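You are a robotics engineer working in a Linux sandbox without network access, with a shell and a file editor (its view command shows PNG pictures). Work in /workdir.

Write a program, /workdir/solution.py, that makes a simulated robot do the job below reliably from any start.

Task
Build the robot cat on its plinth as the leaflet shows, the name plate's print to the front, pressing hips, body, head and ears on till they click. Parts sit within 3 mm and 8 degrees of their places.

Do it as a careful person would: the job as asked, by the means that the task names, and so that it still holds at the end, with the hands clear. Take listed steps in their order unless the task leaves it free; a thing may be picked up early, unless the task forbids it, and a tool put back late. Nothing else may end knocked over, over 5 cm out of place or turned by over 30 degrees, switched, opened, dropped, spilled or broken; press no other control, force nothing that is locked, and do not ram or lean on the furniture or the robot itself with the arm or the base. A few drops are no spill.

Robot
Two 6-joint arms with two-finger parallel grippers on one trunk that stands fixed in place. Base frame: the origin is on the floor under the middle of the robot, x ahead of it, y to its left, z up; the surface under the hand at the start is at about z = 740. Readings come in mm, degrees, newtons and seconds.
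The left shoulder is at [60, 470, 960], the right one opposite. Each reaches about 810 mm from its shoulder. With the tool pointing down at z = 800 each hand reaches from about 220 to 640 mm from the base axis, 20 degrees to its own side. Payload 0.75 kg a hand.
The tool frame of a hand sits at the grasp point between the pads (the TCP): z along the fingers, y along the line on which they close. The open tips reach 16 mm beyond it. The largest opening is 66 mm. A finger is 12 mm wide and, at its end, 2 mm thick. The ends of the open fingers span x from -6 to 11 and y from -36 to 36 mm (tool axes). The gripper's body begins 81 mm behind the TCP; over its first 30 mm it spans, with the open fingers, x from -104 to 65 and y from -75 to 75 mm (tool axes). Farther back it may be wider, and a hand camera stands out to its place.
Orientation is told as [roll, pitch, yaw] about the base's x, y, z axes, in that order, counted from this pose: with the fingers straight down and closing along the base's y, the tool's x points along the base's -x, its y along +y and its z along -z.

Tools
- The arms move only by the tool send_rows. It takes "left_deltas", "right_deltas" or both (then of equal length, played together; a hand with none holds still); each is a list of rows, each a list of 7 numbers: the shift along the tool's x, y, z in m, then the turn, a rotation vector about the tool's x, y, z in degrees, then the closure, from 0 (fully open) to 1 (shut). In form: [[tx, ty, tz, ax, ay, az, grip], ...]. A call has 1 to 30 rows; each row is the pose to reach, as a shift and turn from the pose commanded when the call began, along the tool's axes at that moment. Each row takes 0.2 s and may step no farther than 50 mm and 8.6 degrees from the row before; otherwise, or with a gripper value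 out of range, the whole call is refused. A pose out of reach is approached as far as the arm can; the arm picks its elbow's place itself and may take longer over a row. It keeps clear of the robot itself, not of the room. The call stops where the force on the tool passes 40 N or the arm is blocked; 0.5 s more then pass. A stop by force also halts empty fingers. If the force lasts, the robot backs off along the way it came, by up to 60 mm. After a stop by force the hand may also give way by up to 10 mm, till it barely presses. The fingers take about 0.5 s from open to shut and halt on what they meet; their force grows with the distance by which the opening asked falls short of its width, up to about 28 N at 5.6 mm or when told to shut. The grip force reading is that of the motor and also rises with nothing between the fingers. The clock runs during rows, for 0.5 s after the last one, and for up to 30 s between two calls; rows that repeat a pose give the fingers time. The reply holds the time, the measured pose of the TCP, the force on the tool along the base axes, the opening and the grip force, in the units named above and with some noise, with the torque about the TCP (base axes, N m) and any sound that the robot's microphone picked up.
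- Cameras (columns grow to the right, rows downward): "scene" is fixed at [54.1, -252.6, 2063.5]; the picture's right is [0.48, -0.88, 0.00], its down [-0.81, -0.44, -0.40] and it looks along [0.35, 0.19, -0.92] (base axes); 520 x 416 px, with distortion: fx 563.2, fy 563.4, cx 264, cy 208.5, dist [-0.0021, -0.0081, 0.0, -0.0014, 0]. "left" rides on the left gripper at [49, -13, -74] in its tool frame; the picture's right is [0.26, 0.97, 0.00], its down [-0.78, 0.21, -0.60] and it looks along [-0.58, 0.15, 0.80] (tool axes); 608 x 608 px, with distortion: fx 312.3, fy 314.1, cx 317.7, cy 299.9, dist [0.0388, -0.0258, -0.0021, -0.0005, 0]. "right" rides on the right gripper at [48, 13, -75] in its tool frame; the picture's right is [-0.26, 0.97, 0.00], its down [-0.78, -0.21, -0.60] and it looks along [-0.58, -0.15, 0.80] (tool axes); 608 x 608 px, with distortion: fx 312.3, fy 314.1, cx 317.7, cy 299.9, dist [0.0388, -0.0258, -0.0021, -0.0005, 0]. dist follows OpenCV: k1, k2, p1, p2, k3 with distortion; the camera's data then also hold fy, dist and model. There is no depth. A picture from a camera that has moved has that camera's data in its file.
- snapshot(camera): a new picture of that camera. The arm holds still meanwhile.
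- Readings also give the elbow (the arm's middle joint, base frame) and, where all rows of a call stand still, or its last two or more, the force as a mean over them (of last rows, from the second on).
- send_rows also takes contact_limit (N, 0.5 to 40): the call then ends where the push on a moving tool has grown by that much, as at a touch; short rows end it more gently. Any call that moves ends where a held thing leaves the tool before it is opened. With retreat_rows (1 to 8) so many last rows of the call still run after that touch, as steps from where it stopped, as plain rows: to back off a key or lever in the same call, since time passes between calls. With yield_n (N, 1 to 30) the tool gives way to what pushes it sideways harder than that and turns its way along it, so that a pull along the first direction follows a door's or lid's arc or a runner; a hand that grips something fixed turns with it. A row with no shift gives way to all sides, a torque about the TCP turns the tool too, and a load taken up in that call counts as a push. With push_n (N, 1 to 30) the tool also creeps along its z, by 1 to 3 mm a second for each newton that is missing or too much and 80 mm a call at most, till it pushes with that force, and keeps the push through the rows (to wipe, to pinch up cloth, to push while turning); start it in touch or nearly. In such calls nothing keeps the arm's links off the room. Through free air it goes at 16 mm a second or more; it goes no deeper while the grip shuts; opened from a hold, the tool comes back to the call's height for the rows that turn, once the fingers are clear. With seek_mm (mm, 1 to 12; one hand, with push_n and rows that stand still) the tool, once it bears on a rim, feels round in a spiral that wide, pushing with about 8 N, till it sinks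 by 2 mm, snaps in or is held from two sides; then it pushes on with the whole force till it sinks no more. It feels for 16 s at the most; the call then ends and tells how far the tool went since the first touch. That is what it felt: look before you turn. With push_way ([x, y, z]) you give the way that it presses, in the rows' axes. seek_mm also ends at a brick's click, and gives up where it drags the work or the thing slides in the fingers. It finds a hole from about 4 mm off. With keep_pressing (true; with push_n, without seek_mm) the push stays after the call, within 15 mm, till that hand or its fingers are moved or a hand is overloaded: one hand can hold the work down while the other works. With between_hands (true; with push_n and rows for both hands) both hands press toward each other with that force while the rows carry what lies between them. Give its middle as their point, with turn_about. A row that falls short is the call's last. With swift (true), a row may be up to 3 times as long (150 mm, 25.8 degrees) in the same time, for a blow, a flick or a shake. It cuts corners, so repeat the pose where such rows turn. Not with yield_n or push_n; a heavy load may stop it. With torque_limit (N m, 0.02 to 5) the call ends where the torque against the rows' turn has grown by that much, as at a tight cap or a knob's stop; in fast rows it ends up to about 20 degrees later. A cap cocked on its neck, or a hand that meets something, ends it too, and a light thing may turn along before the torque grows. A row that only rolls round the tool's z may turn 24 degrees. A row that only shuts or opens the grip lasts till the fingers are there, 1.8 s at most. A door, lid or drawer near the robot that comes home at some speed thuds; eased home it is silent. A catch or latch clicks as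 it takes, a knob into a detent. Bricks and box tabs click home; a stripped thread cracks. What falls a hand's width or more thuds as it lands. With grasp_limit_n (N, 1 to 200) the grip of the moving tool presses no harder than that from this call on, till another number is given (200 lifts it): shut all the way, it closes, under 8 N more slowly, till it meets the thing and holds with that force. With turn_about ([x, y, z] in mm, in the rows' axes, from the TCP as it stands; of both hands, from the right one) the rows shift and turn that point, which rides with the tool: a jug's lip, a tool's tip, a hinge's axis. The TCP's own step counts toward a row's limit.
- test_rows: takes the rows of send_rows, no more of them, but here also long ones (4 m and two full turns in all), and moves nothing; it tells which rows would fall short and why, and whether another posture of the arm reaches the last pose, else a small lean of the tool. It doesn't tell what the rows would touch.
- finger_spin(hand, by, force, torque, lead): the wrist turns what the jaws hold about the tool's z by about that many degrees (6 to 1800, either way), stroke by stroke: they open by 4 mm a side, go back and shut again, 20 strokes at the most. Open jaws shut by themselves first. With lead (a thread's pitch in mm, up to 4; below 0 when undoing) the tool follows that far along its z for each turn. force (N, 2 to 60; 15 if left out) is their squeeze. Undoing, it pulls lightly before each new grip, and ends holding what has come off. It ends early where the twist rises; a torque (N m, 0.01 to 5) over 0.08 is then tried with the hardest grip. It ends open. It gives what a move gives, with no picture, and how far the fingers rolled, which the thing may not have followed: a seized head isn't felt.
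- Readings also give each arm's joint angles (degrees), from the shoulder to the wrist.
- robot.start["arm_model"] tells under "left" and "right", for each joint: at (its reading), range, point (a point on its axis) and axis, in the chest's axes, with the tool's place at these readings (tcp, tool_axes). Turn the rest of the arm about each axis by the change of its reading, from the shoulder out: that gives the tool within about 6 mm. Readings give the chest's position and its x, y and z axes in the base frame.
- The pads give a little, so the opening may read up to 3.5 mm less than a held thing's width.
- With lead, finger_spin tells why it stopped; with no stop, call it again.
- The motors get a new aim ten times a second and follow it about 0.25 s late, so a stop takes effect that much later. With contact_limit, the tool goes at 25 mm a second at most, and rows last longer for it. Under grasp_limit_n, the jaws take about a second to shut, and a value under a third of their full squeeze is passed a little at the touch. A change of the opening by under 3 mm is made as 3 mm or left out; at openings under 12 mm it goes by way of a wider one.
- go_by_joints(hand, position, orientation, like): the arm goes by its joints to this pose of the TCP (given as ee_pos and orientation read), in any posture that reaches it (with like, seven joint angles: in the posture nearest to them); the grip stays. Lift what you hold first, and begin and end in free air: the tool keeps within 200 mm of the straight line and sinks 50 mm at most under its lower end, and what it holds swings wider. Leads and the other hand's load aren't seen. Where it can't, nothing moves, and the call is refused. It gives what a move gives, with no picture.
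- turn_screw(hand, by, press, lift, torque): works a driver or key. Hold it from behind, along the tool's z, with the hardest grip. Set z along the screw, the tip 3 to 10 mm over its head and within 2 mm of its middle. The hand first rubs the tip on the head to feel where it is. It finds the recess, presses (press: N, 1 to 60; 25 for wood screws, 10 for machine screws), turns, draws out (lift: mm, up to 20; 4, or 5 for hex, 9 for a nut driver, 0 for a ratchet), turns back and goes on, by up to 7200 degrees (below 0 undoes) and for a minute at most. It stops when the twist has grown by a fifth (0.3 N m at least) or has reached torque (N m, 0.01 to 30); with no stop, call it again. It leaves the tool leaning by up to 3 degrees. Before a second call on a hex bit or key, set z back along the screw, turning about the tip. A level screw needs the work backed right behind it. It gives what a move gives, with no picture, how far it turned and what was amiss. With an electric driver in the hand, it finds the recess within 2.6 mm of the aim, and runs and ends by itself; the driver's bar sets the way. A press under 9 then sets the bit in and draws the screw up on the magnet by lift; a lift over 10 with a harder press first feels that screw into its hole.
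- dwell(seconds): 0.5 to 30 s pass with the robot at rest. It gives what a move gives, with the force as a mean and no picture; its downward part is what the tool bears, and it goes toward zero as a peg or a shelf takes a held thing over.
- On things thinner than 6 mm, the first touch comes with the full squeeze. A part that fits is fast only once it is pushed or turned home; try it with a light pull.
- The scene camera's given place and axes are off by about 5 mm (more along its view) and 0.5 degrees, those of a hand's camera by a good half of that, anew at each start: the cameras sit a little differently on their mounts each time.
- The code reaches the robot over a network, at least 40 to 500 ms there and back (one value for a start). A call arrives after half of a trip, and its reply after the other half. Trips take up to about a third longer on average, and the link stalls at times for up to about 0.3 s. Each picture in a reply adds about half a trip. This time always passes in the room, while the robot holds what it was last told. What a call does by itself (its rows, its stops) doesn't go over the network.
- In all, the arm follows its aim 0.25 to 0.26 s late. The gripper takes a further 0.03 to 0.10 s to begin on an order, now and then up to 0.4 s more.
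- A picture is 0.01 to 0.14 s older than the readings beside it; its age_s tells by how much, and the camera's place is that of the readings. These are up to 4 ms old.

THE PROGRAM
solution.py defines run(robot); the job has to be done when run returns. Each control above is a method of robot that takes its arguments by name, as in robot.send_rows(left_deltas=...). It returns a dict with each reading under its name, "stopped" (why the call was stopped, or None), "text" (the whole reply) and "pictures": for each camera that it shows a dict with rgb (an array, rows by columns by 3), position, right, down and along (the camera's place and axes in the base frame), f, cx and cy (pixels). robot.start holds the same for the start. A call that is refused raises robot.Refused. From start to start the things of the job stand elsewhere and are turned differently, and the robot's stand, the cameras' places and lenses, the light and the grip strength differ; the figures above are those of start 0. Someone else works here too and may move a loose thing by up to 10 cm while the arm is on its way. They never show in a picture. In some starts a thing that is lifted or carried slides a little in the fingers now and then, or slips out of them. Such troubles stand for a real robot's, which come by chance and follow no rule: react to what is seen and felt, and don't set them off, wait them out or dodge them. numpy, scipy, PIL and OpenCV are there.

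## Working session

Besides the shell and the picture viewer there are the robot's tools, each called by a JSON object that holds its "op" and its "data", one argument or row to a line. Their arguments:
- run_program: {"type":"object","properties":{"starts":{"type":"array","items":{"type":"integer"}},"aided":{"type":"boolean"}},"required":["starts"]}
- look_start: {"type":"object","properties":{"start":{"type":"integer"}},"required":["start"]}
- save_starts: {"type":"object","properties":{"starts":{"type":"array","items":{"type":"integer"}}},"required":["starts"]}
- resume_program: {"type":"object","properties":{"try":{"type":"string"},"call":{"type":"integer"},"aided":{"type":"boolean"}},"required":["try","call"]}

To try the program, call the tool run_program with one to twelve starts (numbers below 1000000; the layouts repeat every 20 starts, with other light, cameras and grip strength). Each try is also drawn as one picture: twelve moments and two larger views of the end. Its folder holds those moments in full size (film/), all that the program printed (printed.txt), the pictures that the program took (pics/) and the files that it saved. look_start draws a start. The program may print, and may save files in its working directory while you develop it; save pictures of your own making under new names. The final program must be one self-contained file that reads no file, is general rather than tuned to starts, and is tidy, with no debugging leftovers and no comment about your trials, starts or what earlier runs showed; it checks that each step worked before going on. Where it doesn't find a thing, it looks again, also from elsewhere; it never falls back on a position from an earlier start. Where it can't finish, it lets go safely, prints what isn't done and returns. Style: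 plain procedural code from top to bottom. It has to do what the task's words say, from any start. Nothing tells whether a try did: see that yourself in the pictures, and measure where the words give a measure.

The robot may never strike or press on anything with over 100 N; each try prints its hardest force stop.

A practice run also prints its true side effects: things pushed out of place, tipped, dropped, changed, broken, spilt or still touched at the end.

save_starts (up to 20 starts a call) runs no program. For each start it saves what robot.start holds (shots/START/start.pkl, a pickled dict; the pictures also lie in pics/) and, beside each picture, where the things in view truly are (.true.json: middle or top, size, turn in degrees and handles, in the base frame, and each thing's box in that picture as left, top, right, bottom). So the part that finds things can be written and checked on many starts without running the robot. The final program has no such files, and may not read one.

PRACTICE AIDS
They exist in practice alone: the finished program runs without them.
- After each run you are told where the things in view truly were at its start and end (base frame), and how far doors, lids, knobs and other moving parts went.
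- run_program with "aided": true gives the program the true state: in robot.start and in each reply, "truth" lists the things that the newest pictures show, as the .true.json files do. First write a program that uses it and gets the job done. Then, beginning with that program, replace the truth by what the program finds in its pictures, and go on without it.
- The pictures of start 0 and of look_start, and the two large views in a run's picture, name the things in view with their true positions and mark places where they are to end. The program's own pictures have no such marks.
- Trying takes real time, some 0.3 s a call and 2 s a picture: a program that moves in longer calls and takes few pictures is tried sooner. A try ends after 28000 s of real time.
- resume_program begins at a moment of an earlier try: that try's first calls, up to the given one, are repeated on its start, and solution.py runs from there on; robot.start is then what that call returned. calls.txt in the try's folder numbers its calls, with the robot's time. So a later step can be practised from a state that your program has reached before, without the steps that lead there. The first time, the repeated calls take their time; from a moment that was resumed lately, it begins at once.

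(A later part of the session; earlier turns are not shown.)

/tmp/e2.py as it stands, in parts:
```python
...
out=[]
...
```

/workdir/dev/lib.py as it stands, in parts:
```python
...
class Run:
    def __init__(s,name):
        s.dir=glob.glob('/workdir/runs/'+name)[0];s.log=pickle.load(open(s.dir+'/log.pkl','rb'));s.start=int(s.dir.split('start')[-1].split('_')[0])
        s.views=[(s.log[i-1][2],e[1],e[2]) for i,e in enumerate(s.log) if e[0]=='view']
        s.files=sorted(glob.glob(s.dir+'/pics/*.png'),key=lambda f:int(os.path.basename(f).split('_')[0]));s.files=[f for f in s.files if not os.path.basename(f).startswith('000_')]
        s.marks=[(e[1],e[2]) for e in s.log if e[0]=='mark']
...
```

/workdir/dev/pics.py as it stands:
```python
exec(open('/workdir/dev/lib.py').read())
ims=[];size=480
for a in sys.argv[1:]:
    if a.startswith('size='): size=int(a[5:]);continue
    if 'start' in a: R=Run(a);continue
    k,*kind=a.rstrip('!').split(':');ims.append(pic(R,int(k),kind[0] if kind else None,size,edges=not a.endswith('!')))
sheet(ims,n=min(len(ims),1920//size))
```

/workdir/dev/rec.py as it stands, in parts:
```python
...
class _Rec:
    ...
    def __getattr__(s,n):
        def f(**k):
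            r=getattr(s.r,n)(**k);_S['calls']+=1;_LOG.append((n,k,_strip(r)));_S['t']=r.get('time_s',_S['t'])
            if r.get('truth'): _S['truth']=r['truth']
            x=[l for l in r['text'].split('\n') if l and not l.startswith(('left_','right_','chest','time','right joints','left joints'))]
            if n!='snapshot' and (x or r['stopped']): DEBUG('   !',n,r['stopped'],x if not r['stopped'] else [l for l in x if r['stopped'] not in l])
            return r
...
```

{"op": "run_program", "data": {
  "starts": [12,21,38,4,7,40,43,45,46,48],
  "aided": true
}}

```text
start 12: the program ran to its end; ended at 1008 s after 656 calls; force stops 2, the hardest at 40 N; side effects: none; picture: runs/011_start12/film.png
truly, at the start (base frame, mm): weighted plinth middle [620.0, -99.0, 781.0], turned -113.0 degrees; robot boot middle [413.0, 22.0, 751.0], turned -61.0 degrees; ribbed leg middle [530.0, 31.0, 753.0], turned -65.0 degrees; robot arm middle [440.0, 86.0, 768.0], turned 62.0 degrees; robot boot middle [455.0, -237.0, 751.0], turned -61.0 degrees; ribbed leg middle [456.0, -105.0, 753.0], turned -53.0 degrees; robot arm middle [520.0, -305.0, 768.0], turned -96.0 degrees; cat tail middle [438.0, -388.0, 774.0], turned -34.0 degrees; bell collar middle [657.0, -427.0, 745.0], turned -62.0 degrees; name plate middle [478.0, 212.0, 749.0], turned -112.0 degrees; hip block middle [663.0, 141.0, 758.0], turned -86.0 degrees; robot body middle [596.0, 260.0, 783.0], turned -96.0 degrees; cat head middle [663.0, -304.0, 771.0], turned -68.0 degrees; cat ear middle [427.0, 175.0, 757.0], turned -89.0 degrees; cat ear middle [389.0, -291.0, 757.0], turned -102.0 degrees
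truly, at the end (base frame, mm): weighted plinth middle [390.0, -6.0, 781.0], turned -91.0 degrees; robot boot middle [388.0, 16.0, 773.0], turned -91.0 degrees; ribbed leg middle [397.0, 16.0, 797.0], turned -73.0 degrees; robot arm middle [398.0, 38.0, 862.0], turned 89.0 degrees; robot boot middle [387.0, -28.0, 773.0], turned -91.0 degrees; ribbed leg middle [397.0, -29.0, 797.0], turned -46.0 degrees; robot arm middle [396.0, -51.0, 862.0], turned -91.0 degrees; cat tail middle [441.0, -8.0, 852.0], turned -92.0 degrees; bell collar middle [393.0, -6.0, 899.0], turned -91.0 degrees; name plate middle [340.0, -5.0, 771.0], turned -91.0 degrees; hip block middle [412.0, -7.0, 828.0], turned -92.0 degrees; robot body middle [398.0, -6.0, 875.0], turned -91.0 degrees; cat head middle [397.0, -7.0, 936.0], turned -91.0 degrees; cat ear middle [398.0, 13.0, 976.0], turned -91.0 degrees; cat ear middle [397.0, -27.0, 975.0], turned -91.0 degrees
Setback: the ear has been moved
Setback: the left arm was stopped: stopped in row 6 (left hand): the force on the tool passed its limit at 40 N (the readings are from after the stop); the commanded pose is now the measured one
Setback: the arm is not where it was
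the right arm was stopped: stopped in row 4 (right hand): the force on the tool passed its limit at 40 N (the readings are from after the stop); the commanded pose is now the measured one
The cat is built.

start 21: the program ran to its end; ended at 747 s after 470 calls; force stops 0; side effects: none; picture: runs/011_start21/film.png
truly, at the start (base frame, mm): weighted plinth middle [615.0, -105.0, 781.0], turned -63.0 degrees; robot boot middle [465.0, -51.0, 751.0], turned -90.0 degrees; ribbed leg middle [564.0, 46.0, 753.0], turned -105.0 degrees; robot arm middle [465.0, 43.0, 768.0], turned 61.0 degrees; robot boot middle [498.0, -251.0, 751.0], turned -53.0 degrees; ribbed leg middle [608.0, -236.0, 753.0], turned -88.0 degrees; robot arm middle [584.0, -312.0, 768.0], turned -88.0 degrees; cat tail middle [423.0, -353.0, 774.0], turned -90.0 degrees; bell collar middle [687.0, -396.0, 745.0], turned -76.0 degrees; name plate middle [418.0, 238.0, 749.0], turned -122.0 degrees; hip block middle [694.0, 89.0, 758.0], turned -86.0 degrees; robot body middle [565.0, 234.0, 783.0], turned -75.0 degrees; cat head middle [684.0, -285.0, 771.0], turned -110.0 degrees; cat ear middle [340.0, 50.0, 757.0], turned -122.0 degrees; cat ear middle [440.0, -218.0, 757.0], turned -79.0 degrees
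truly, at the end (base frame, mm): weighted plinth middle [380.0, -2.0, 781.0], turned -91.0 degrees; robot boot middle [378.0, 19.0, 773.0], turned -91.0 degrees; ribbed leg middle [388.0, 19.0, 797.0], turned -66.0 degrees; robot arm middle [484.0, 341.0, 768.0], turned 150.0 degrees; robot boot middle [378.0, -24.0, 773.0], turned -91.0 degrees; ribbed leg middle [388.0, -26.0, 797.0], turned -60.0 degrees; robot arm middle [584.0, -312.0, 768.0], turned -88.0 degrees; cat tail middle [423.0, -353.0, 774.0], turned -90.0 degrees; bell collar middle [687.0, -396.0, 745.0], turned -76.0 degrees; name plate middle [331.0, -2.0, 771.0], turned -91.0 degrees; hip block middle [694.0, 89.0, 758.0], turned -86.0 degrees; robot body middle [500.0, 467.0, 783.0], turned 0.0 degrees; cat head middle [684.0, -285.0, 771.0], turned -110.0 degrees; cat ear middle [308.0, 179.0, 757.0], turned -60.0 degrees; cat ear middle [440.0, -218.0, 757.0], turned -79.0 degrees
Setback: the leg is not where it was
Setback: the hips cannot be grasped where it lies
Setback: the hips cannot be grasped where it lies
Setback: the hips cannot be grasped where it lies
Setback: the hips cannot be grasped where it lies
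Setback: the hips cannot be grasped where it lies
Setback: the hips cannot be grasped where it lies
Setback: the hips cannot be grasped where it lies
Not put on: hips, tail, body, arm, arm, collar, head, ear, ear

start 38: the program ran to its end; ended at 871 s after 508 calls; force stops 1, the hardest at 40 N; side effects: none; picture: runs/011_start38/film.png
truly, at the start (base frame, mm): weighted plinth middle [617.0, -66.0, 781.0], turned -82.0 degrees; robot boot middle [494.0, -41.0, 751.0], turned -67.0 degrees; ribbed leg middle [547.0, 89.0, 753.0], turned -86.0 degrees; robot arm middle [496.0, 86.0, 768.0], turned 57.0 degrees; robot boot middle [431.0, -240.0, 751.0], turned -53.0 degrees; ribbed leg middle [576.0, -251.0, 753.0], turned -77.0 degrees; robot arm middle [429.0, -174.0, 768.0], turned -115.0 degrees; cat tail middle [488.0, -372.0, 774.0], turned -83.0 degrees; bell collar middle [588.0, -360.0, 745.0], turned -104.0 degrees; name plate middle [367.0, 147.0, 749.0], turned -122.0 degrees; hip block middle [656.0, 100.0, 758.0], turned -89.0 degrees; robot body middle [598.0, 238.0, 783.0], turned -102.0 degrees; cat head middle [659.0, -258.0, 771.0], turned -101.0 degrees; cat ear middle [460.0, 143.0, 757.0], turned -81.0 degrees; cat ear middle [518.0, -230.0, 757.0], turned -74.0 degrees
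truly, at the end (base frame, mm): weighted plinth middle [394.0, -3.0, 781.0], turned -91.0 degrees; robot boot middle [392.0, -24.0, 773.0], turned -91.0 degrees; ribbed leg middle [401.0, 19.0, 797.0], turned -107.0 degrees; robot arm middle [403.0, 41.0, 862.0], turned 89.0 degrees; robot boot middle [393.0, 20.0, 773.0], turned -91.0 degrees; ribbed leg middle [402.0, -24.0, 797.0], turned -39.0 degrees; robot arm middle [401.0, -47.0, 862.0], turned -91.0 degrees; cat tail middle [446.0, -3.0, 852.0], turned -90.0 degrees; bell collar middle [398.0, -2.0, 899.0], turned -91.0 degrees; name plate middle [345.0, -3.0, 771.0], turned -91.0 degrees; hip block middle [417.0, -3.0, 828.0], turned -91.0 degrees; robot body middle [402.0, -3.0, 875.0], turned -91.0 degrees; cat head middle [402.0, -3.0, 936.0], turned -91.0 degrees; cat ear middle [402.0, 17.0, 976.0], turned -90.0 degrees; cat ear middle [402.0, -23.0, 975.0], turned -91.0 degrees
the right arm was stopped: stopped in row 4 (right hand): the force on the tool passed its limit at 40 N (the readings are from after the stop); the commanded pose is now the measured one
The cat is built.

start 4: the program ran to its end; ended at 849 s after 456 calls; force stops 0; side effects: none; picture: runs/011_start4/film.png
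truly, at the start (base frame, mm): weighted plinth middle [583.0, -60.0, 781.0], turned -69.0 degrees; robot boot middle [416.0, 15.0, 751.0], turned -86.0 degrees; ribbed leg middle [511.0, 104.0, 753.0], turned -89.0 degrees; robot arm middle [525.0, 150.0, 768.0], turned 88.0 degrees; robot boot middle [377.0, -181.0, 751.0], turned -125.0 degrees; ribbed leg middle [533.0, -208.0, 753.0], turned -82.0 degrees; robot arm middle [473.0, -237.0, 768.0], turned -65.0 degrees; cat tail middle [367.0, -382.0, 774.0], turned -51.0 degrees; bell collar middle [631.0, -383.0, 745.0], turned -96.0 degrees; name plate middle [370.0, 227.0, 749.0], turned -62.0 degrees; hip block middle [671.0, 120.0, 758.0], turned -95.0 degrees; robot body middle [576.0, 260.0, 783.0], turned -60.0 degrees; cat head middle [672.0, -268.0, 771.0], turned -68.0 degrees; cat ear middle [395.0, 157.0, 757.0], turned -61.0 degrees; cat ear middle [510.0, -298.0, 757.0], turned -121.0 degrees
truly, at the end (base frame, mm): weighted plinth middle [395.0, -4.0, 781.0], turned -91.0 degrees; robot boot middle [393.0, 18.0, 773.0], turned -91.0 degrees; ribbed leg middle [404.0, 19.0, 797.0], turned -61.0 degrees; robot arm middle [404.0, 40.0, 862.0], turned 89.0 degrees; robot boot middle [393.0, -26.0, 773.0], turned -90.0 degrees; ribbed leg middle [404.0, -26.0, 797.0], turned -58.0 degrees; robot arm middle [402.0, -48.0, 862.0], turned -91.0 degrees; cat tail middle [447.0, -4.0, 852.0], turned -90.0 degrees; bell collar middle [399.0, -4.0, 899.0], turned -91.0 degrees; name plate middle [346.0, -3.0, 771.0], turned -91.0 degrees; hip block middle [418.0, -4.0, 828.0], turned -91.0 degrees; robot body middle [403.0, -4.0, 875.0], turned -91.0 degrees; cat head middle [403.0, -4.0, 936.0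], turned -91.0 degrees; cat ear middle [404.0, 16.0, 976.0], turned -90.0 degrees; cat ear middle [403.0, -24.0, 975.0], turned -92.0 degrees
Setback: the hips is not where it was
The cat is built.

start 7: the program ran to its end; ended at 473 s after 280 calls; force stops 0; side effects: none; picture: runs/011_start7/film.png
truly, at the start (base frame, mm): weighted plinth middle [581.0, -126.0, 781.0], turned -90.0 degrees; robot boot middle [384.0, -20.0, 751.0], turned -95.0 degrees; ribbed leg middle [473.0, 41.0, 753.0], turned -108.0 degrees; robot arm middle [518.0, 93.0, 768.0], turned 73.0 degrees; robot boot middle [429.0, -122.0, 751.0], turned -96.0 degrees; ribbed leg middle [483.0, -255.0, 753.0], turned -93.0 degrees; robot arm middle [519.0, -318.0, 768.0], turned -103.0 degrees; cat tail middle [442.0, -297.0, 774.0], turned -78.0 degrees; bell collar middle [606.0, -389.0, 745.0], turned -104.0 degrees; name plate middle [365.0, 158.0, 749.0], turned -88.0 degrees; hip block middle [637.0, 54.0, 758.0], turned -80.0 degrees; robot body middle [646.0, 280.0, 783.0], turned -99.0 degrees; cat head middle [640.0, -265.0, 771.0], turned -63.0 degrees; cat ear middle [563.0, 203.0, 757.0], turned -128.0 degrees; cat ear middle [356.0, -276.0, 757.0], turned -117.0 degrees
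truly, at the end (base frame, mm): weighted plinth middle [665.0, -111.0, 781.0], turned -91.0 degrees; robot boot middle [463.0, -407.0, 751.0], turned -90.0 degrees; ribbed leg middle [443.0, 248.0, 753.0], turned -95.0 degrees; robot arm middle [518.0, 93.0, 768.0], turned 73.0 degrees; robot boot middle [365.0, -198.0, 751.0], turned -60.0 degrees; ribbed leg middle [483.0, -255.0, 753.0], turned -93.0 degrees; robot arm middle [519.0, -318.0, 768.0], turned -103.0 degrees; cat tail middle [442.0, -297.0, 774.0], turned -78.0 degrees; bell collar middle [606.0, -389.0, 745.0], turned -104.0 degrees; name plate middle [365.0, 158.0, 749.0], turned -88.0 degrees; hip block middle [521.0, 354.0, 758.0], turned 0.0 degrees; robot body middle [646.0, 280.0, 783.0], turned -99.0 degrees; cat head middle [640.0, -265.0, 771.0], turned -63.0 degrees; cat ear middle [563.0, 203.0, 757.0], turned -128.0 degrees; cat ear middle [356.0, -276.0, 757.0], turned -117.0 degrees
Setback: the plinth is not where it was
Setback: the plinth cannot be grasped
Setback: the plinth cannot be grasped
Setback: the plinth cannot be grasped
Setback: the plinth cannot be grasped
Setback: the plinth cannot be grasped
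Setback: the plinth cannot be grasped
Not put on: plate, boot, boot, leg, leg, hips, tail, body, arm, arm, collar, head, ear, ear

start 40: the program ran to its end; ended at 724 s after 470 calls; force stops 0; side effects: none; picture: runs/011_start40/film.png
truly, at the start (base frame, mm): weighted plinth middle [554.0, -67.0, 781.0], turned -77.0 degrees; robot boot middle [406.0, 36.0, 751.0], turned -63.0 degrees; ribbed leg middle [438.0, -40.0, 753.0], turned -96.0 degrees; robot arm middle [577.0, 193.0, 768.0], turned 76.0 degrees; robot boot middle [401.0, -186.0, 751.0], turned -61.0 degrees; ribbed leg middle [573.0, -239.0, 753.0], turned -86.0 degrees; robot arm middle [515.0, -211.0, 768.0], turned -110.0 degrees; cat tail middle [359.0, -304.0, 774.0], turned -50.0 degrees; bell collar middle [600.0, -382.0, 745.0], turned -109.0 degrees; name plate middle [419.0, 197.0, 749.0], turned -83.0 degrees; hip block middle [645.0, 86.0, 758.0], turned -96.0 degrees; robot body middle [652.0, 222.0, 783.0], turned -91.0 degrees; cat head middle [688.0, -319.0, 771.0], turned -125.0 degrees; cat ear middle [365.0, 99.0, 757.0], turned -69.0 degrees; cat ear middle [534.0, -298.0, 757.0], turned -67.0 degrees
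truly, at the end (base frame, mm): weighted plinth middle [390.0, 0.0, 781.0], turned -91.0 degrees; robot boot middle [389.0, 22.0, 773.0], turned -91.0 degrees; ribbed leg middle [398.0, -23.0, 797.0], turned -77.0 degrees; robot arm middle [399.0, 44.0, 862.0], turned 89.0 degrees; robot boot middle [388.0, -23.0, 773.0], turned -91.0 degrees; ribbed leg middle [398.0, 21.0, 797.0], turned -27.0 degrees; robot arm middle [398.0, -45.0, 862.0], turned -91.0 degrees; cat tail middle [441.0, -2.0, 852.0], turned -91.0 degrees; bell collar middle [394.0, -1.0, 899.0], turned -91.0 degrees; name plate middle [341.0, 1.0, 771.0], turned -91.0 degrees; hip block middle [413.0, -1.0, 828.0], turned -91.0 degrees; robot body middle [398.0, -1.0, 875.0], turned -91.0 degrees; cat head middle [398.0, -1.0, 936.0], turned -91.0 degrees; cat ear middle [399.0, 18.0, 976.0], turned -90.0 degrees; cat ear middle [398.0, -22.0, 975.0], turned -92.0 degrees
The cat is built.

start 43: the program ran to its end; ended at 770 s after 500 calls; force stops 0; side effects: none; picture: runs/011_start43/film.png
truly, at the start (base frame, mm): weighted plinth middle [612.0, -62.0, 781.0], turned -56.0 degrees; robot boot middle [457.0, 49.0, 751.0], turned -68.0 degrees; ribbed leg middle [447.0, -28.0, 753.0], turned -92.0 degrees; robot arm middle [544.0, 142.0, 768.0], turned 93.0 degrees; robot boot middle [453.0, -119.0, 751.0], turned -94.0 degrees; ribbed leg middle [528.0, -231.0, 753.0], turned -114.0 degrees; robot arm middle [465.0, -229.0, 768.0], turned -86.0 degrees; cat tail middle [417.0, -328.0, 774.0], turned -73.0 degrees; bell collar middle [580.0, -380.0, 745.0], turned -106.0 degrees; name plate middle [482.0, 256.0, 749.0], turned -96.0 degrees; hip block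 middle [659.0, 97.0, 758.0], turned -80.0 degrees; robot body middle [544.0, 242.0, 783.0], turned -77.0 degrees; cat head middle [674.0, -337.0, 771.0], turned -71.0 degrees; cat ear middle [404.0, 112.0, 757.0], turned -114.0 degrees; cat ear middle [385.0, -225.0, 757.0], turned -106.0 degrees
truly, at the end (base frame, mm): weighted plinth middle [386.0, -6.0, 781.0], turned -93.0 degrees; robot boot middle [385.0, 17.0, 773.0], turned -93.0 degrees; ribbed leg middle [395.0, 16.0, 797.0], turned -71.0 degrees; robot arm middle [396.0, 38.0, 862.0], turned 88.0 degrees; robot boot middle [383.0, -28.0, 773.0], turned -92.0 degrees; ribbed leg middle [393.0, -28.0, 797.0], turned -80.0 degrees; robot arm middle [392.0, -50.0, 862.0], turned -92.0 degrees; cat tail middle [438.0, -8.0, 852.0], turned -92.0 degrees; bell collar middle [390.0, -6.0, 899.0], turned -92.0 degrees; name plate middle [337.0, -4.0, 771.0], turned -93.0 degrees; hip block middle [409.0, -7.0, 828.0], turned -92.0 degrees; robot body middle [394.0, -6.0, 875.0], turned -92.0 degrees; cat head middle [394.0, -6.0, 936.0], turned -92.0 degrees; cat ear middle [395.0, 13.0, 976.0], turned -92.0 degrees; cat ear middle [393.0, -27.0, 975.0], turned -93.0 degrees
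The cat is built.

start 45: the program ran to its end; ended at 708 s after 461 calls; force stops 1, the hardest at 40 N; side effects: none; picture: runs/011_start45/film.png
truly, at the start (base frame, mm): weighted plinth middle [595.0, -58.0, 781.0], turned -112.0 degrees; robot boot middle [459.0, -19.0, 751.0], turned -89.0 degrees; ribbed leg middle [453.0, 62.0, 753.0], turned -81.0 degrees; robot arm middle [568.0, 172.0, 768.0], turned 118.0 degrees; robot boot middle [415.0, -212.0, 751.0], turned -117.0 degrees; ribbed leg middle [505.0, -235.0, 753.0], turned -54.0 degrees; robot arm middle [626.0, -316.0, 768.0], turned -87.0 degrees; cat tail middle [438.0, -326.0, 774.0], turned -96.0 degrees; bell collar middle [579.0, -409.0, 745.0], turned -70.0 degrees; name plate middle [538.0, 261.0, 749.0], turned -109.0 degrees; hip block middle [678.0, 119.0, 758.0], turned -81.0 degrees; robot body middle [647.0, 229.0, 783.0], turned -74.0 degrees; cat head middle [696.0, -328.0, 771.0], turned -99.0 degrees; cat ear middle [436.0, 121.0, 757.0], turned -85.0 degrees; cat ear middle [553.0, -301.0, 757.0], turned -83.0 degrees
truly, at the end (base frame, mm): weighted plinth middle [403.0, -10.0, 781.0], turned -91.0 degrees; robot boot middle [400.0, -31.0, 773.0], turned -91.0 degrees; ribbed leg middle [411.0, 13.0, 797.0], turned -89.0 degrees; robot arm middle [412.0, 34.0, 862.0], turned 89.0 degrees; robot boot middle [401.0, 12.0, 773.0], turned -91.0 degrees; ribbed leg middle [410.0, -33.0, 797.0], turned -20.0 degrees; robot arm middle [409.0, -54.0, 862.0], turned -91.0 degrees; cat tail middle [454.0, -10.0, 852.0], turned -91.0 degrees; bell collar middle [406.0, -10.0, 899.0], turned -91.0 degrees; name plate middle [353.0, -9.0, 771.0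], turned -91.0 degrees; hip block middle [426.0, -10.0, 828.0], turned -91.0 degrees; robot body middle [411.0, -10.0, 875.0], turned -91.0 degrees; cat head middle [411.0, -10.0, 936.0], turned -91.0 degrees; cat ear middle [411.0, 10.0, 976.0], turned -91.0 degrees; cat ear middle [410.0, -30.0, 975.0], turned -91.0 degrees
the left arm was stopped: stopped in row 4 (left hand): the force on the tool passed its limit at 40 N (the readings are from after the stop); the commanded pose is now the measured one
The cat is built.

start 46: the program ran to its end; ended at 1082 s after 688 calls; force stops 1, the hardest at 40 N; side effects: none; picture: runs/011_start46/film.png
truly, at the start (base frame, mm): weighted plinth middle [575.0, -65.0, 781.0], turned -80.0 degrees; robot boot middle [472.0, 83.0, 751.0], turned -71.0 degrees; ribbed leg middle [561.0, 55.0, 753.0], turned -127.0 degrees; robot arm middle [564.0, 168.0, 768.0], turned 107.0 degrees; robot boot middle [475.0, -257.0, 751.0], turned -85.0 degrees; ribbed leg middle [558.0, -244.0, 753.0], turned -112.0 degrees; robot arm middle [546.0, -302.0, 768.0], turned -84.0 degrees; cat tail middle [402.0, -284.0, 774.0], turned -47.0 degrees; bell collar middle [548.0, -423.0, 745.0], turned -99.0 degrees; name plate middle [392.0, 135.0, 749.0], turned -83.0 degrees; hip block middle [646.0, 105.0, 758.0], turned -71.0 degrees; robot body middle [639.0, 255.0, 783.0], turned -89.0 degrees; cat head middle [693.0, -308.0, 771.0], turned -64.0 degrees; cat ear middle [357.0, 37.0, 757.0], turned -116.0 degrees; cat ear middle [344.0, -210.0, 757.0], turned -127.0 degrees
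truly, at the end (base frame, mm): weighted plinth middle [399.0, -7.0, 781.0], turned -90.0 degrees; robot boot middle [397.0, 15.0, 773.0], turned -91.0 degrees; ribbed leg middle [407.0, 15.0, 797.0], turned -133.0 degrees; robot arm middle [407.0, 37.0, 862.0], turned 89.0 degrees; robot boot middle [396.0, -30.0, 773.0], turned -90.0 degrees; ribbed leg middle [406.0, -30.0, 797.0], turned -80.0 degrees; robot arm middle [406.0, -52.0, 862.0], turned -91.0 degrees; cat tail middle [450.0, -8.0, 852.0], turned -90.0 degrees; bell collar middle [402.0, -8.0, 899.0], turned -90.0 degrees; name plate middle [350.0, -7.0, 771.0], turned -90.0 degrees; hip block middle [422.0, -7.0, 828.0], turned -90.0 degrees; robot body middle [407.0, -7.0, 875.0], turned -91.0 degrees; cat head middle [407.0, -8.0, 936.0], turned -90.0 degrees; cat ear middle [407.0, 12.0, 976.0], turned -90.0 degrees; cat ear middle [407.0, -28.0, 975.0], turned -91.0 degrees
Setback: the plinth is not where it was
Setback: the arm does not sit in its place
the right arm was stopped: stopped in row 4 (right hand): the force on the tool passed its limit at 40 N (the readings are from after the stop); the commanded pose is now the measured one
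Setback: the ear has slid in the fingers
The cat is built.

start 48: the program ran to its end; ended at 815 s after 473 calls; force stops 0; side effects: none; picture: runs/011_start48/film.png
truly, at the start (base frame, mm): weighted plinth middle [604.0, -71.0, 781.0], turned -73.0 degrees; robot boot middle [399.0, 65.0, 751.0], turned -133.0 degrees; ribbed leg middle [480.0, 5.0, 753.0], turned -109.0 degrees; robot arm middle [521.0, 153.0, 768.0], turned 91.0 degrees; robot boot middle [437.0, -233.0, 751.0], turned -120.0 degrees; ribbed leg middle [476.0, -111.0, 753.0], turned -108.0 degrees; robot arm middle [511.0, -264.0, 768.0], turned -123.0 degrees; cat tail middle [412.0, -335.0, 774.0], turned -46.0 degrees; bell collar middle [656.0, -394.0, 745.0], turned -44.0 degrees; name plate middle [512.0, 266.0, 749.0], turned -107.0 degrees; hip block middle [662.0, 91.0, 758.0], turned -91.0 degrees; robot body middle [584.0, 235.0, 783.0], turned -103.0 degrees; cat head middle [655.0, -237.0, 771.0], turned -80.0 degrees; cat ear middle [423.0, 176.0, 757.0], turned -85.0 degrees; cat ear middle [567.0, -341.0, 757.0], turned -94.0 degrees
truly, at the end (base frame, mm): weighted plinth middle [387.0, -1.0, 781.0], turned -91.0 degrees; robot boot middle [385.0, 22.0, 773.0], turned -91.0 degrees; ribbed leg middle [395.0, 21.0, 797.0], turned -61.0 degrees; robot arm middle [395.0, 43.0, 862.0], turned 89.0 degrees; robot boot middle [384.0, -23.0, 773.0], turned -91.0 degrees; ribbed leg middle [394.0, -23.0, 797.0], turned -81.0 degrees; robot arm middle [394.0, -45.0, 862.0], turned -91.0 degrees; cat tail middle [438.0, -1.0, 852.0], turned -90.0 degrees; bell collar middle [391.0, 0.0, 899.0], turned -91.0 degrees; name plate middle [338.0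, 0.0, 771.0], turned -91.0 degrees; hip block middle [410.0, -1.0, 828.0], turned -91.0 degrees; robot body middle [395.0, -1.0, 875.0], turned -91.0 degrees; cat head middle [395.0, -1.0, 936.0], turned -91.0 degrees; cat ear middle [395.0, 19.0, 976.0], turned -91.0 degrees; cat ear middle [395.0, -21.0, 975.0], turned -92.0 degrees
The cat is built.
```

```bash
cd /workdir; for s in 12 4 46; do echo "=== $s"; grep -v -E "cand|confirm" runs/011_start$s/out.txt | grep -B5 -A3 SETBACK | cut -c1-170; done
```

```text
=== 12
  90.1 inspect leg 5 [  0.99 317.      inf]
  90.1 == MARK stock call 42 pic 18 cpu 13
  90.1 TAKE boot left 36.0 [0, 0] 0.4 True
  97.8 lying boot [ 0.11 -0.06  0.06] 0.95 166.0 pic 19
  97.8 watch ear [-0.67] (np.float64(0.0), np.float64(22.0))
  97.8 == MARK SETBACK the ear has been moved call 46 pic 20 cpu 14
 137.5 inspect ear 3 [  0.96 130.    26.46]
 137.5 == MARK stock call 71 pic 30 cpu 16
 137.5 TAKE boot right 36.0 [10, 10] 0.5 True
--
 624.9 stack [-0.15 -0.04  0.66 -0.11 -0.04  0.11] 0.91 458.0 pic 109
 631.2 above [ 2.16  1.72  5.38 -0.16 -0.18  0.15]
 633.2 tried [ 2.9   6.03  1.63  0.35 -0.28  0.06]
 635.4    ! send_rows stopped in row 6 (left hand): the force on the tool passed its limit at 40 N (the readings are from after the stop); the commanded pose is now the m
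 636.2    ! go_by_joints None ['stops so far: 1, the hardest at 40 N']
 636.2 == MARK SETBACK the left arm was stopped: stopped in row 6 (left hand): the force on the tool passed its limit at 40 N (the readings are from after the stop); the 
 637.7    ! send_rows None ['stops so far: 1, the hardest at 40 N']
 641.0    ! send_rows None ['stops so far: 1, the hardest at 40 N']
 641.0 held arm [-13.95   0.32  -3.86  -0.99 -20.01  -2.17] [  0.38   0.5  111.    27.  ] SLID pic 110
--
 644.5 set down [ -4.07   2.69 -10.53   0.79   1.36   0.03]
 646.0    ! send_rows None ['stops so far: 1, the hardest at 40 N']
 647.4    ! send_rows None ['stops so far: 1, the hardest at 40 N']
 649.0    ! send_rows None ['stops so far: 1, the hardest at 40 N']
 649.0 lying arm [-2.27  1.98  0.76] 0.26 164.0 pic 111
 649.0 == MARK SETBACK the arm is not where it was call 435 pic 112 cpu 37
 650.7    ! send_rows None ['stops so far: 1, the hardest at 40 N']
 651.6    ! go_by_joints None ['stops so far: 1, the hardest at 40 N']
 654.8    ! send_rows None ['stops so far: 1, the hardest at 40 N']
=== 4
 385.4 stack [ 0.63  0.09  0.06  0.1  -0.01  0.02] 0.98 588.0 pic 56
 385.4 SITS leg [ 0.64  0.07  0.57  0.21 -0.37  0.28] 0.92 101.0 pic 56 TRUE [-0.32  0.26 -0.06] yaw 63 tilt 0 plinth [396.0, -4.0] -91.0
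 385.4 == MARK next hips call 207 pic 57 cpu 21
 385.4 TAKE hips left 24.0 [40, 40] 9.6 True
 397.1 lying hips [0.5  1.95 0.83] 0.01 284.0 pic 58
 397.1 == MARK SETBACK the hips is not where it was call 212 pic 59 cpu 22
 447.6 inspect hips 5 [  0.81 584.   124.25]
 447.6 == MARK stock call 237 pic 69 cpu 24
 447.6 == MARK next hips call 237 pic 69 cpu 25
=== 46
 192.7 held leg [-0.02 -0.02 -0.06  0.03 -0.18  0.02] [  1.    1.  125.   23.7]  pic 40
 195.7 set down [ 1.2  -0.48  0.74 -0.07 -0.27 -0.21]
 200.3 lying leg [ 1.66 -0.03 -0.75] 0.99 138.0 pic 41
 200.3 STROKE [-187.5    66.13   -9.53] 4.393966436344433
 209.7 lying plinth [ 1.06 -3.82 -9.1 ] 0.04 353.0 pic 43
 209.7 == MARK SETBACK the plinth is not where it was call 115 pic 44 cpu 22
 251.2 == MARK stock call 141 pic 54 cpu 24
 251.2 STROKE [-240.69  123.88   -3.18] 6.059000032125472
 261.2 lying plinth [-0.04  0.14  0.08] 0.91 408.0 pic 55
--
 691.8 tried [  3.99 -10.47 -21.83  -2.1    0.59  -0.17]
 693.6 pushed 1 [ -1.93 -16.69 -26.72  -2.4    2.23  -0.04] False
 698.1 stack [ 0.02 -0.23  0.52  0.05 -0.04 -0.04] 0.92 532.0 pic 126
 698.1 SITS arm [-0.84 -1.96  2.15 -1.67  0.3  -1.8 ] 0.33 229.0 pic 126 TRUE [-88.4   -0.    -0.59] yaw 179 tilt 1 plinth [399.0, -7.0] -90.0
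 715.3 SITS arm [ 1.27 -1.61  6.43 -1.82 -0.41 -1.07] 0.16 212.0 pic 127 TRUE [-88.4   0.    0. ] yaw 179 tilt 1 plinth [399.0, -7.0] -90.0
 715.3 == MARK SETBACK the arm does not sit in its place call 461 pic 129 cpu 38
 750.9 inspect arm 3 [  0.99 148.     9.32]
 755.4 inspect arm 4 [  0.98 272.     6.73]
 759.5 inspect arm 5 [  0.97 462.    12.65]
--
 923.0 at grasp [ 1.42  1.53 -1.12  0.23 -0.14  0.23]
 924.4    ! send_rows None ['stops so far: 1, the hardest at 40 N']
 924.4 shut [ 1.28  1.2  -1.15  0.02  0.07  0.33] gap 17.6 of 18.0
 926.0    ! send_rows None ['stops so far: 1, the hardest at 40 N']
 926.0 held ear [ 4.06  0.63  1.29 -0.32 27.36 -1.15] [ 0.77  0.88 86.   17.6 ] SLID pic 164
 926.0 == MARK SETBACK the ear has slid in the fingers call 596 pic 165 cpu 54
 927.6    ! send_rows None ['stops so far: 1, the hardest at 40 N']
 932.3    ! send_rows None ['stops so far: 1, the hardest at 40 N']
 932.3 held ear [-0.15 -0.02  0.47  0.18 -0.28 -0.05] [ 0.88  0.91 65.   17.6 ]  pic 165
```

```bash
cd /workdir && for s in 12 38 45 46; do echo "=== $s"; grep -E "pressed|stopped|heard|SITS (ear|head|hips|body)" runs/011_start$s/out.txt | grep -B3 -A2 "! send_rows stopped in row 4" | sed 's/the force on the tool.*measured one//' | cut -c1-150; done; grep -h "pressed.*True" runs/011*/out.txt | awk '{print $3}' | sort -n | uniq -c
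```

```text
=== 12
 636.2 == MARK SETBACK the left arm was stopped: stopped in row 6 (left hand):  call 426 pic 110 cpu 36
 888.5 pressed 12 [ 0.31 -0.3   5.98  0.48 -0.24  0.01] False [-0.6, -4.6, 9.4]
 889.9 pressed 17 [-0.65 -0.66  3.96  0.29  0.05  0.03] False [7.2, 13.1, 22.5]
 891.3    ! send_rows stopped in row 4 (right hand):  ['heard: snap', 'stops so far: 2, the hardest at 40 N']
 896.2 SITS head [-0.05  0.05  1.79  0.57 -1.21  0.22] 0.87 419.0 pic 153 TRUE [-0.12 -1.   -0.5 ] yaw -0 tilt 1 plinth [390.0, -6.0] -91.0
 925.9 pressed 12 [-0.07  0.65 -0.96  0.66  0.21 -0.15] False [0.0, 1.8, 10.8]
=== 38
 549.3 SITS body [-0.57 -0.17  1.01  0.08 -0.01 -0.06] 0.93 449.0 pic 77 TRUE [-0.14 -0.   -0.38] yaw 0 tilt 0 plinth [394.0, -3.0] -91.0
 702.1 pressed 12 [ 0.28 -0.72  3.87  0.34  0.24 -0.27] False [4.5, 3.4, 13.9]
 703.7 pressed 17 [ 0.13 -1.19  1.68  0.46  0.32 -0.1 ] False [11.0, 11.1, 20.0]
 705.5    ! send_rows stopped in row 4 (right hand):  ['heard: snap', 'stops so far: 1, the hardest at 40 N']
 711.3 SITS head [-0.58 -0.43  0.91  0.39 -0.03 -0.11] 0.95 246.0 pic 99 TRUE [-0.14 -0.   -0.04] yaw -0 tilt 0 plinth [394.0, -3.0] -91.0
 773.5 pressed 12 [-1.44  0.19 -0.17 -0.09 -0.28  0.12] False [11.1, -12.4, 22.9]
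=== 45
 387.8 SITS hips [ 0.17  0.12  0.15 -0.16  0.28 -0.42] 0.89 393.0 pic 67 TRUE [0.6  0.01 0.01] yaw 0 tilt 0 plinth [403.0, -10.0] -91.0
 449.4 pressed 12 [-0.64  0.1   0.9   0.09 -0.11 -0.2 ] False [-0.4, -0.4, 12.6]
 450.8 pressed 17 [-0.64  0.19  0.72  0.08 -0.21 -0.21] False [4.7, -9.2, 21.2]
 452.4    ! send_rows stopped in row 4 (left hand):  ['heard: snap', 'stops so far: 1, the hardest at 40 N']
 457.6 SITS body [-0.54 -0.08  0.64  0.08 -0.17 -0.34] 0.94 464.0 pic 77 TRUE [-0.14 -0.   -0.09] yaw -0 tilt 0 plinth [403.0, -10.0] -91.0
 592.7 pressed 12 [-0.49 -0.34  5.02  0.14  0.22  0.17] False [-7.4, -12.1, 5.9]
=== 46
 602.7 SITS body [-0.5   0.08  0.71  0.09 -0.26 -0.07] 0.93 472.0 pic 113 TRUE [ 1.    0.   -0.26] yaw -1 tilt 0 plinth [399.0, -7.0] -90.0
 898.4 pressed 12 [ 0.98 -0.43  4.1   0.3  -0.66  0.09] False [10.7, 18.0, 20.5]
 899.9 pressed 17 [-0.63 -1.03  2.19  0.13 -0.45  0.11] False [-2.3, -2.2, 13.8]
 901.2    ! send_rows stopped in row 4 (right hand):  ['heard: snap', 'stops so far: 1, the hardest at 40 N']
 906.3 SITS head [ 0.01  0.02  0.37  0.74 -0.38  0.58] 0.89 410.0 pic 161 TRUE [ 1.    0.   -0.48] yaw 0 tilt 1 plinth [399.0, -7.0] -90.0
1006.0 pressed 12 [ 0.26  0.25 -0.51 -0.04  0.05  0.12] False [-2.6, 1.8, 11.4]
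      3 12
     30 17
      3 22
```

```bash
cd /workdir && sed -i "s/if l and not l.startswith(('left_'/if l and not l.startswith(('stops so','left_'/" dev/rec.py && for s in 12 46; do grep -v -E "cand|confirm|stops so" runs/011_start$s/out.txt | grep -B13 -E "SETBACK the (left arm was|arm does)" | cut -c1-150; done; python dev/pics.py size=380 011_start12 108:arm 109 109! 110 111 011_start46 124 125 125! 163:ear 164:ear
```

```text
 604.0 stack [-0.21  0.07  0.21 -0.13 -0.    0.02] 0.93 436.0 pic 107
 609.2 above [ 0.17 -1.85  8.52 -1.17 -0.23 -0.05]
 611.4 tried [ 0.97 -2.92 11.33 -1.78 -0.92 -0.02]
 613.7 tried [ 0.97 -2.92 11.34 -1.88 -0.92 -0.02]
 614.7 held arm [ 0.31  0.07 -0.68 -0.03  0.39  0.22] [  0.96   0.95 167.    27.3 ]  pic 108
 614.7 stack [ 0.17 -0.05 -0.08 -0.24 -0.01 -0.08] 0.95 439.0 pic 108
 619.9 above [ 2.5  -0.94  8.98 -0.87 -0.58  0.38]
 622.0 tried [ 2.96  0.5   5.52 -1.16 -0.79  0.14]
 624.0 tried [ 3.26  0.9   5.11 -1.06 -0.78  0.44]
 624.9 held arm [-5.12  0.24 -5.61 -0.01 -7.81  0.61] [  0.37   0.94 160.    27.3 ] SLID pic 109
 624.9 stack [-0.15 -0.04  0.66 -0.11 -0.04  0.11] 0.91 458.0 pic 109
 631.2 above [ 2.16  1.72  5.38 -0.16 -0.18  0.15]
 633.2 tried [ 2.9   6.03  1.63  0.35 -0.28  0.06]
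 636.2 == MARK SETBACK the left arm was stopped: stopped in row 6 (left hand): the force on the tool passed its limit at 40 N (the readings are from a
 673.1 held arm [-0.78  0.19 -0.3  -0.49 -1.54 -0.1 ] [  0.93   0.96 181.    27.2 ]  pic 124
 673.1 stack [-0.09  0.16  0.36 -0.05 -0.02  0.03] 0.93 468.0 pic 124
 678.5 above [ 0.32  1.7   8.52  1.04 -0.33 -0.31]
 680.8 tried [ 1.15  2.16  8.83  1.41 -0.73 -0.15]
 683.0 tried [ 1.45  2.35  8.53  1.51 -0.74 -0.35]
 684.0 held arm [-1.66  0.02 -2.24 -0.27 -3.03 -0.23] [  0.92   0.91 177.    27.2 ]  pic 125
 684.0 stack [ 0.07 -0.15  0.16 -0.04 -0.   -0.02] 0.93 463.0 pic 125
 689.6 above [ 3.32  1.32  7.95  1.11 -0.71 -0.63]
 691.8 tried [  3.99 -10.47 -21.83  -2.1    0.59  -0.17]
 693.6 pushed 1 [ -1.93 -16.69 -26.72  -2.4    2.23  -0.04] False
 698.1 stack [ 0.02 -0.23  0.52  0.05 -0.04 -0.04] 0.92 532.0 pic 126
 698.1 SITS arm [-0.84 -1.96  2.15 -1.67  0.3  -1.8 ] 0.33 229.0 pic 126 TRUE [-88.4   -0.    -0.59] yaw 179 tilt 1 plinth [399.0, -7.0] -90.0
 715.3 SITS arm [ 1.27 -1.61  6.43 -1.82 -0.41 -1.07] 0.16 212.0 pic 127 TRUE [-88.4   0.    0. ] yaw 179 tilt 1 plinth [399.0, -7.0] -90.0
 715.3 == MARK SETBACK the arm does not sit in its place call 461 pic 129 cpu 38
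```

View /workdir/view/a.png

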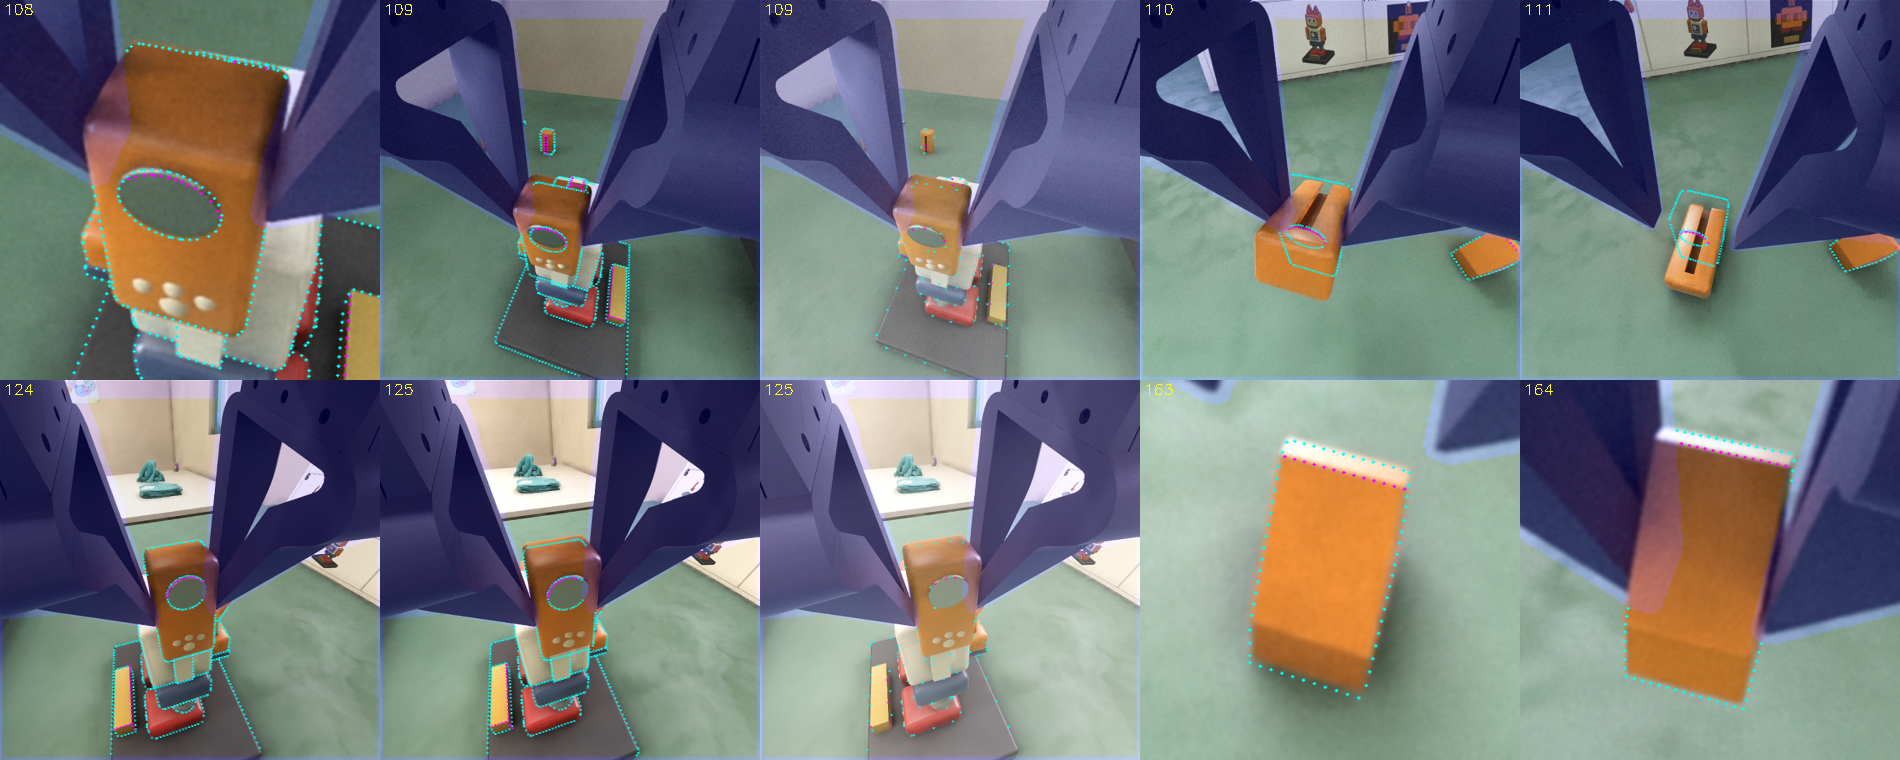

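```bash
cd /workdir && cat > dev/st.py <<'EOF'
# statistics over runs: python dev/st.py '011*'
import sys,glob,re,numpy as np,collections as C
np.set_printoptions(precision=2,suppress=True,linewidth=200)
num=lambda s:np.array([float(x) for x in re.findall(r'-?\d+\.?\d*',s)])
S=C.defaultdict(list)
for f in sorted(glob.glob('/workdir/runs/'+sys.argv[1]+'/out.txt')):
    n=f.split('/')[-2];k=None;tr=0
    for l in open(f):
        w=l.split()
        if len(w)<3: continue
        v=num(l[7:]);l=re.sub(r' +',' ',l.strip())[:150]
        if w[1]=='held':
            S['held',w[2]].append(v[6])
            if np.linalg.norm(v[:3])>1.8 or abs(v[4])>3.5 or 'SLID' in l: print(n,l)
        if w[1]=='lying':
            S['lying',w[2]].append(v[3])
            if np.linalg.norm(v[:2])>4 and w[2]!='plinth': print(n,l)
        if w[2]=='MARK' and w[3]=='hover': k=w[4];tr=0
        if w[1]=='above':
            tr+=1
            if tr>1: print(n,'retry',k,l)
        if w[1]=='SITS':
            S['sits',w[2]].append(v[6])
            if v[6]<0.6 or abs(v[2])>1.8 or np.hypot(*v[:2])>2: print(n,l)
        if w[1]=='watch': print(n,l)
        if w[1]=='at' and np.linalg.norm(v[:3]*[1,1,.5])>2.8: print(n,l)
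if len(sys.argv)>2:
  for t in('held','lying','sits'): print(t,' '.join('%s %.2f/%.2f'%(k[1],np.quantile(v,.05),np.median(v)) for k,v in S.items() if k[0]==t))
EOF
python dev/st.py '011*' 1
```

```text
011_start12 97.8 watch ear [-0.67] (np.float64(0.0), np.float64(22.0))
011_start12 351.8 held boot [ 1.41 -0.16 -1.61 -0.39 0.07 -0.04] [ 1. 1. 175. 51.3] pic 69
011_start12 retry arm 598.5 above [ 0.84 -1.41 8.75 -0.99 -0.51 0.2 ]
011_start12 retry arm 609.2 above [ 0.17 -1.85 8.52 -1.17 -0.23 -0.05]
011_start12 retry arm 619.9 above [ 2.5 -0.94 8.98 -0.87 -0.58 0.38]
011_start12 624.9 held arm [-5.12 0.24 -5.61 -0.01 -7.81 0.61] [ 0.37 0.94 160. 27.3 ] SLID pic 109
011_start12 retry arm 631.2 above [ 2.16 1.72 5.38 -0.16 -0.18 0.15]
011_start12 641.0 held arm [-13.95 0.32 -3.86 -0.99 -20.01 -2.17] [ 0.38 0.5 111. 27. ] SLID pic 110
011_start12 761.3 held arm [ 1.88 0.25 6.65 -0.7 4.2 0.15] [ 0.7 1. 81. 27.3] SLID pic 131
011_start12 767.9 held arm [-3.48 -0.61 -5.25 0.67 -6.04 0.01] [ 0.8 0.94 81. 27.3 ] SLID pic 132
011_start12 946.0 held ear [-1.28 -0.49 1.26 0.36 0.27 -0.38] [ 1. 1. 75. 17.6] pic 161
011_start21 104.0 held ear [ 0.2 -0.08 2.05 -0.18 -1.36 0.01] [ 0.92 0.93 76. 17.1 ] pic 21
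011_start38 447.8 held hips [-3.19 0.34 2.71 -0.32 -1.6 -0.52] [ 0.9 0.89 354. 22.7 ] pic 66
011_start38 retry arm 586.1 above [ 0.6 -1.21 8.17 -0.95 -0.38 0.08]
011_start38 retry arm 598.8 above [ 0.02 -0.39 0.45 -0.06 -0.09 -0.01]
011_start38 734.4 held ear [ 0.3 0.02 3.56 0.8 -1.42 0.72] [ 0.95 0.96 79. 17.4 ] pic 102
011_start38 retry ear 755.7 above [ 0.23 -1.23 4.78 -0.54 -0.33 0.18]
011_start38 retry ear 767.0 above [-1.22 -0.17 0.73 0.2 0.06 -0.21]
011_start4 468.0 held hips [-1.93 0.3 -0.65 -0.27 -0.29 -0.24] [ 0.89 0.88 331. 22.9 ] pic 71
011_start4 555.5 held body [ 0.89 0.21 4.89 -0.17 0.09 -0.04] [ 0.67 0.86 231. 11.3 ] SLID pic 82
011_start4 775.4 held ear [-0.93 -0.09 0.93 -0.74 -0.54 -0.65] [ 0.76 1. 78. 17.6 ] SLID pic 111
011_start40 412.9 held hips [-4.1 0.04 3.9 -0.16 -2.03 0.11] [ 0.81 0.82 348. 22.7 ] pic 79
011_start40 564.1 held collar [-1.76 0.23 -1.43 -0.56 -0.31 -0.27] [ 0.98 0.97 179. 42.9 ] pic 103
011_start40 590.5 held head [-1.52 0.08 -2.16 0.02 0.06 -0.01] [ 0.91 0.91 327. 51.2 ] pic 108
011_start40 644.8 SITS ear [ 0.46 0.1 -2.28 -1. 0.18 0.21] 0.74 58.0 pic 115 TRUE [-2.16 0.61 -0.77] yaw 0 tilt 2 plinth [390.0, 0.0] -91.0
011_start40 retry ear 673.8 above [-0.24 0.39 1. 0.12 -0.21 -0.11]
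011_start43 654.8 SITS head [ 0.09 0.05 1.83 0.85 -2.63 0.28] 0.83 423.0 pic 116 TRUE [ 0.63 -0.96 -0.25] yaw 1 tilt 3 plinth [386.0, -6.0] -93.0
011_start43 686.7 SITS ear [-0.19 0.62 2.85 -0.79 0.88 0.54] 0.95 95.0 pic 121 TRUE [-2.4 -1.16 -1.14] yaw 2 tilt 2 plinth [386.0, -6.0] -93.0
011_start43 retry ear 719.5 above [ 0.09 0.09 0.88 -0.01 -0.12 0.15]
011_start45 536.9 at grasp [ 0.35 -3.16 0.63 -0.69 -0.05 -0.25]
011_start46 retry arm 667.3 above [ 0.46 1.49 8.59 0.94 -0.36 -0.34]
011_start46 retry arm 678.5 above [ 0.32 1.7 8.52 1.04 -0.33 -0.31]
011_start46 684.0 held arm [-1.66 0.02 -2.24 -0.27 -3.03 -0.23] [ 0.92 0.91 177. 27.2 ] pic 125
011_start46 retry arm 689.6 above [ 3.32 1.32 7.95 1.11 -0.71 -0.63]
011_start46 698.1 SITS arm [-0.84 -1.96 2.15 -1.67 0.3 -1.8 ] 0.33 229.0 pic 126 TRUE [-88.4 -0. -0.59] yaw 179 tilt 1 plinth [399.0, -7.0] -90.0
011_start46 715.3 SITS arm [ 1.27 -1.61 6.43 -1.82 -0.41 -1.07] 0.16 212.0 pic 127 TRUE [-88.4 0. 0. ] yaw 179 tilt 1 plinth [399.0, -7.0] -90.0
011_start46 852.6 held collar [-1.71 -0.04 -0.86 -0.26 0.11 -0.07] [ 0.99 0.99 199. 42.9 ] pic 154
011_start46 926.0 held ear [ 4.06 0.63 1.29 -0.32 27.36 -1.15] [ 0.77 0.88 86. 17.6 ] SLID pic 164
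011_start46 939.7 lying ear [ 0.58 5.71 -1.22] 0.99 112.0 pic 166
011_start46 1024.7 held ear [-0.88 -0.08 0.98 -0.26 0.01 -0.1 ] [ 0.74 1. 78. 17.6 ] SLID pic 184
011_start48 retry head 681.3 above [-0.52 0.46 -1.35 0.02 0.05 0.01]
held boot 0.98/0.99 arm 0.80/0.94 leg 0.87/0.94 plate 0.94/0.99 hips 0.81/0.89 tail 0.72/0.78 body 0.82/0.88 collar 0.91/0.98 head 0.89/0.90 ear 0.78/0.95
lying boot 0.93/0.97 arm 0.89/0.97 leg 0.95/0.98 plinth 0.84/0.90 plate 0.85/0.98 hips 0.80/0.87 tail 0.86/0.88 body 0.79/0.85 collar 0.92/0.94 head 0.89/0.93 ear 0.95/1.00
sits plate 0.98/1.00 boot 0.95/0.99 leg 0.86/0.94 hips 0.85/0.93 tail 0.87/0.89 body 0.80/0.96 arm 0.68/0.96 collar 0.94/0.96 head 0.83/0.95 ear 0.77/0.95 plinth 0.85/0.90
```

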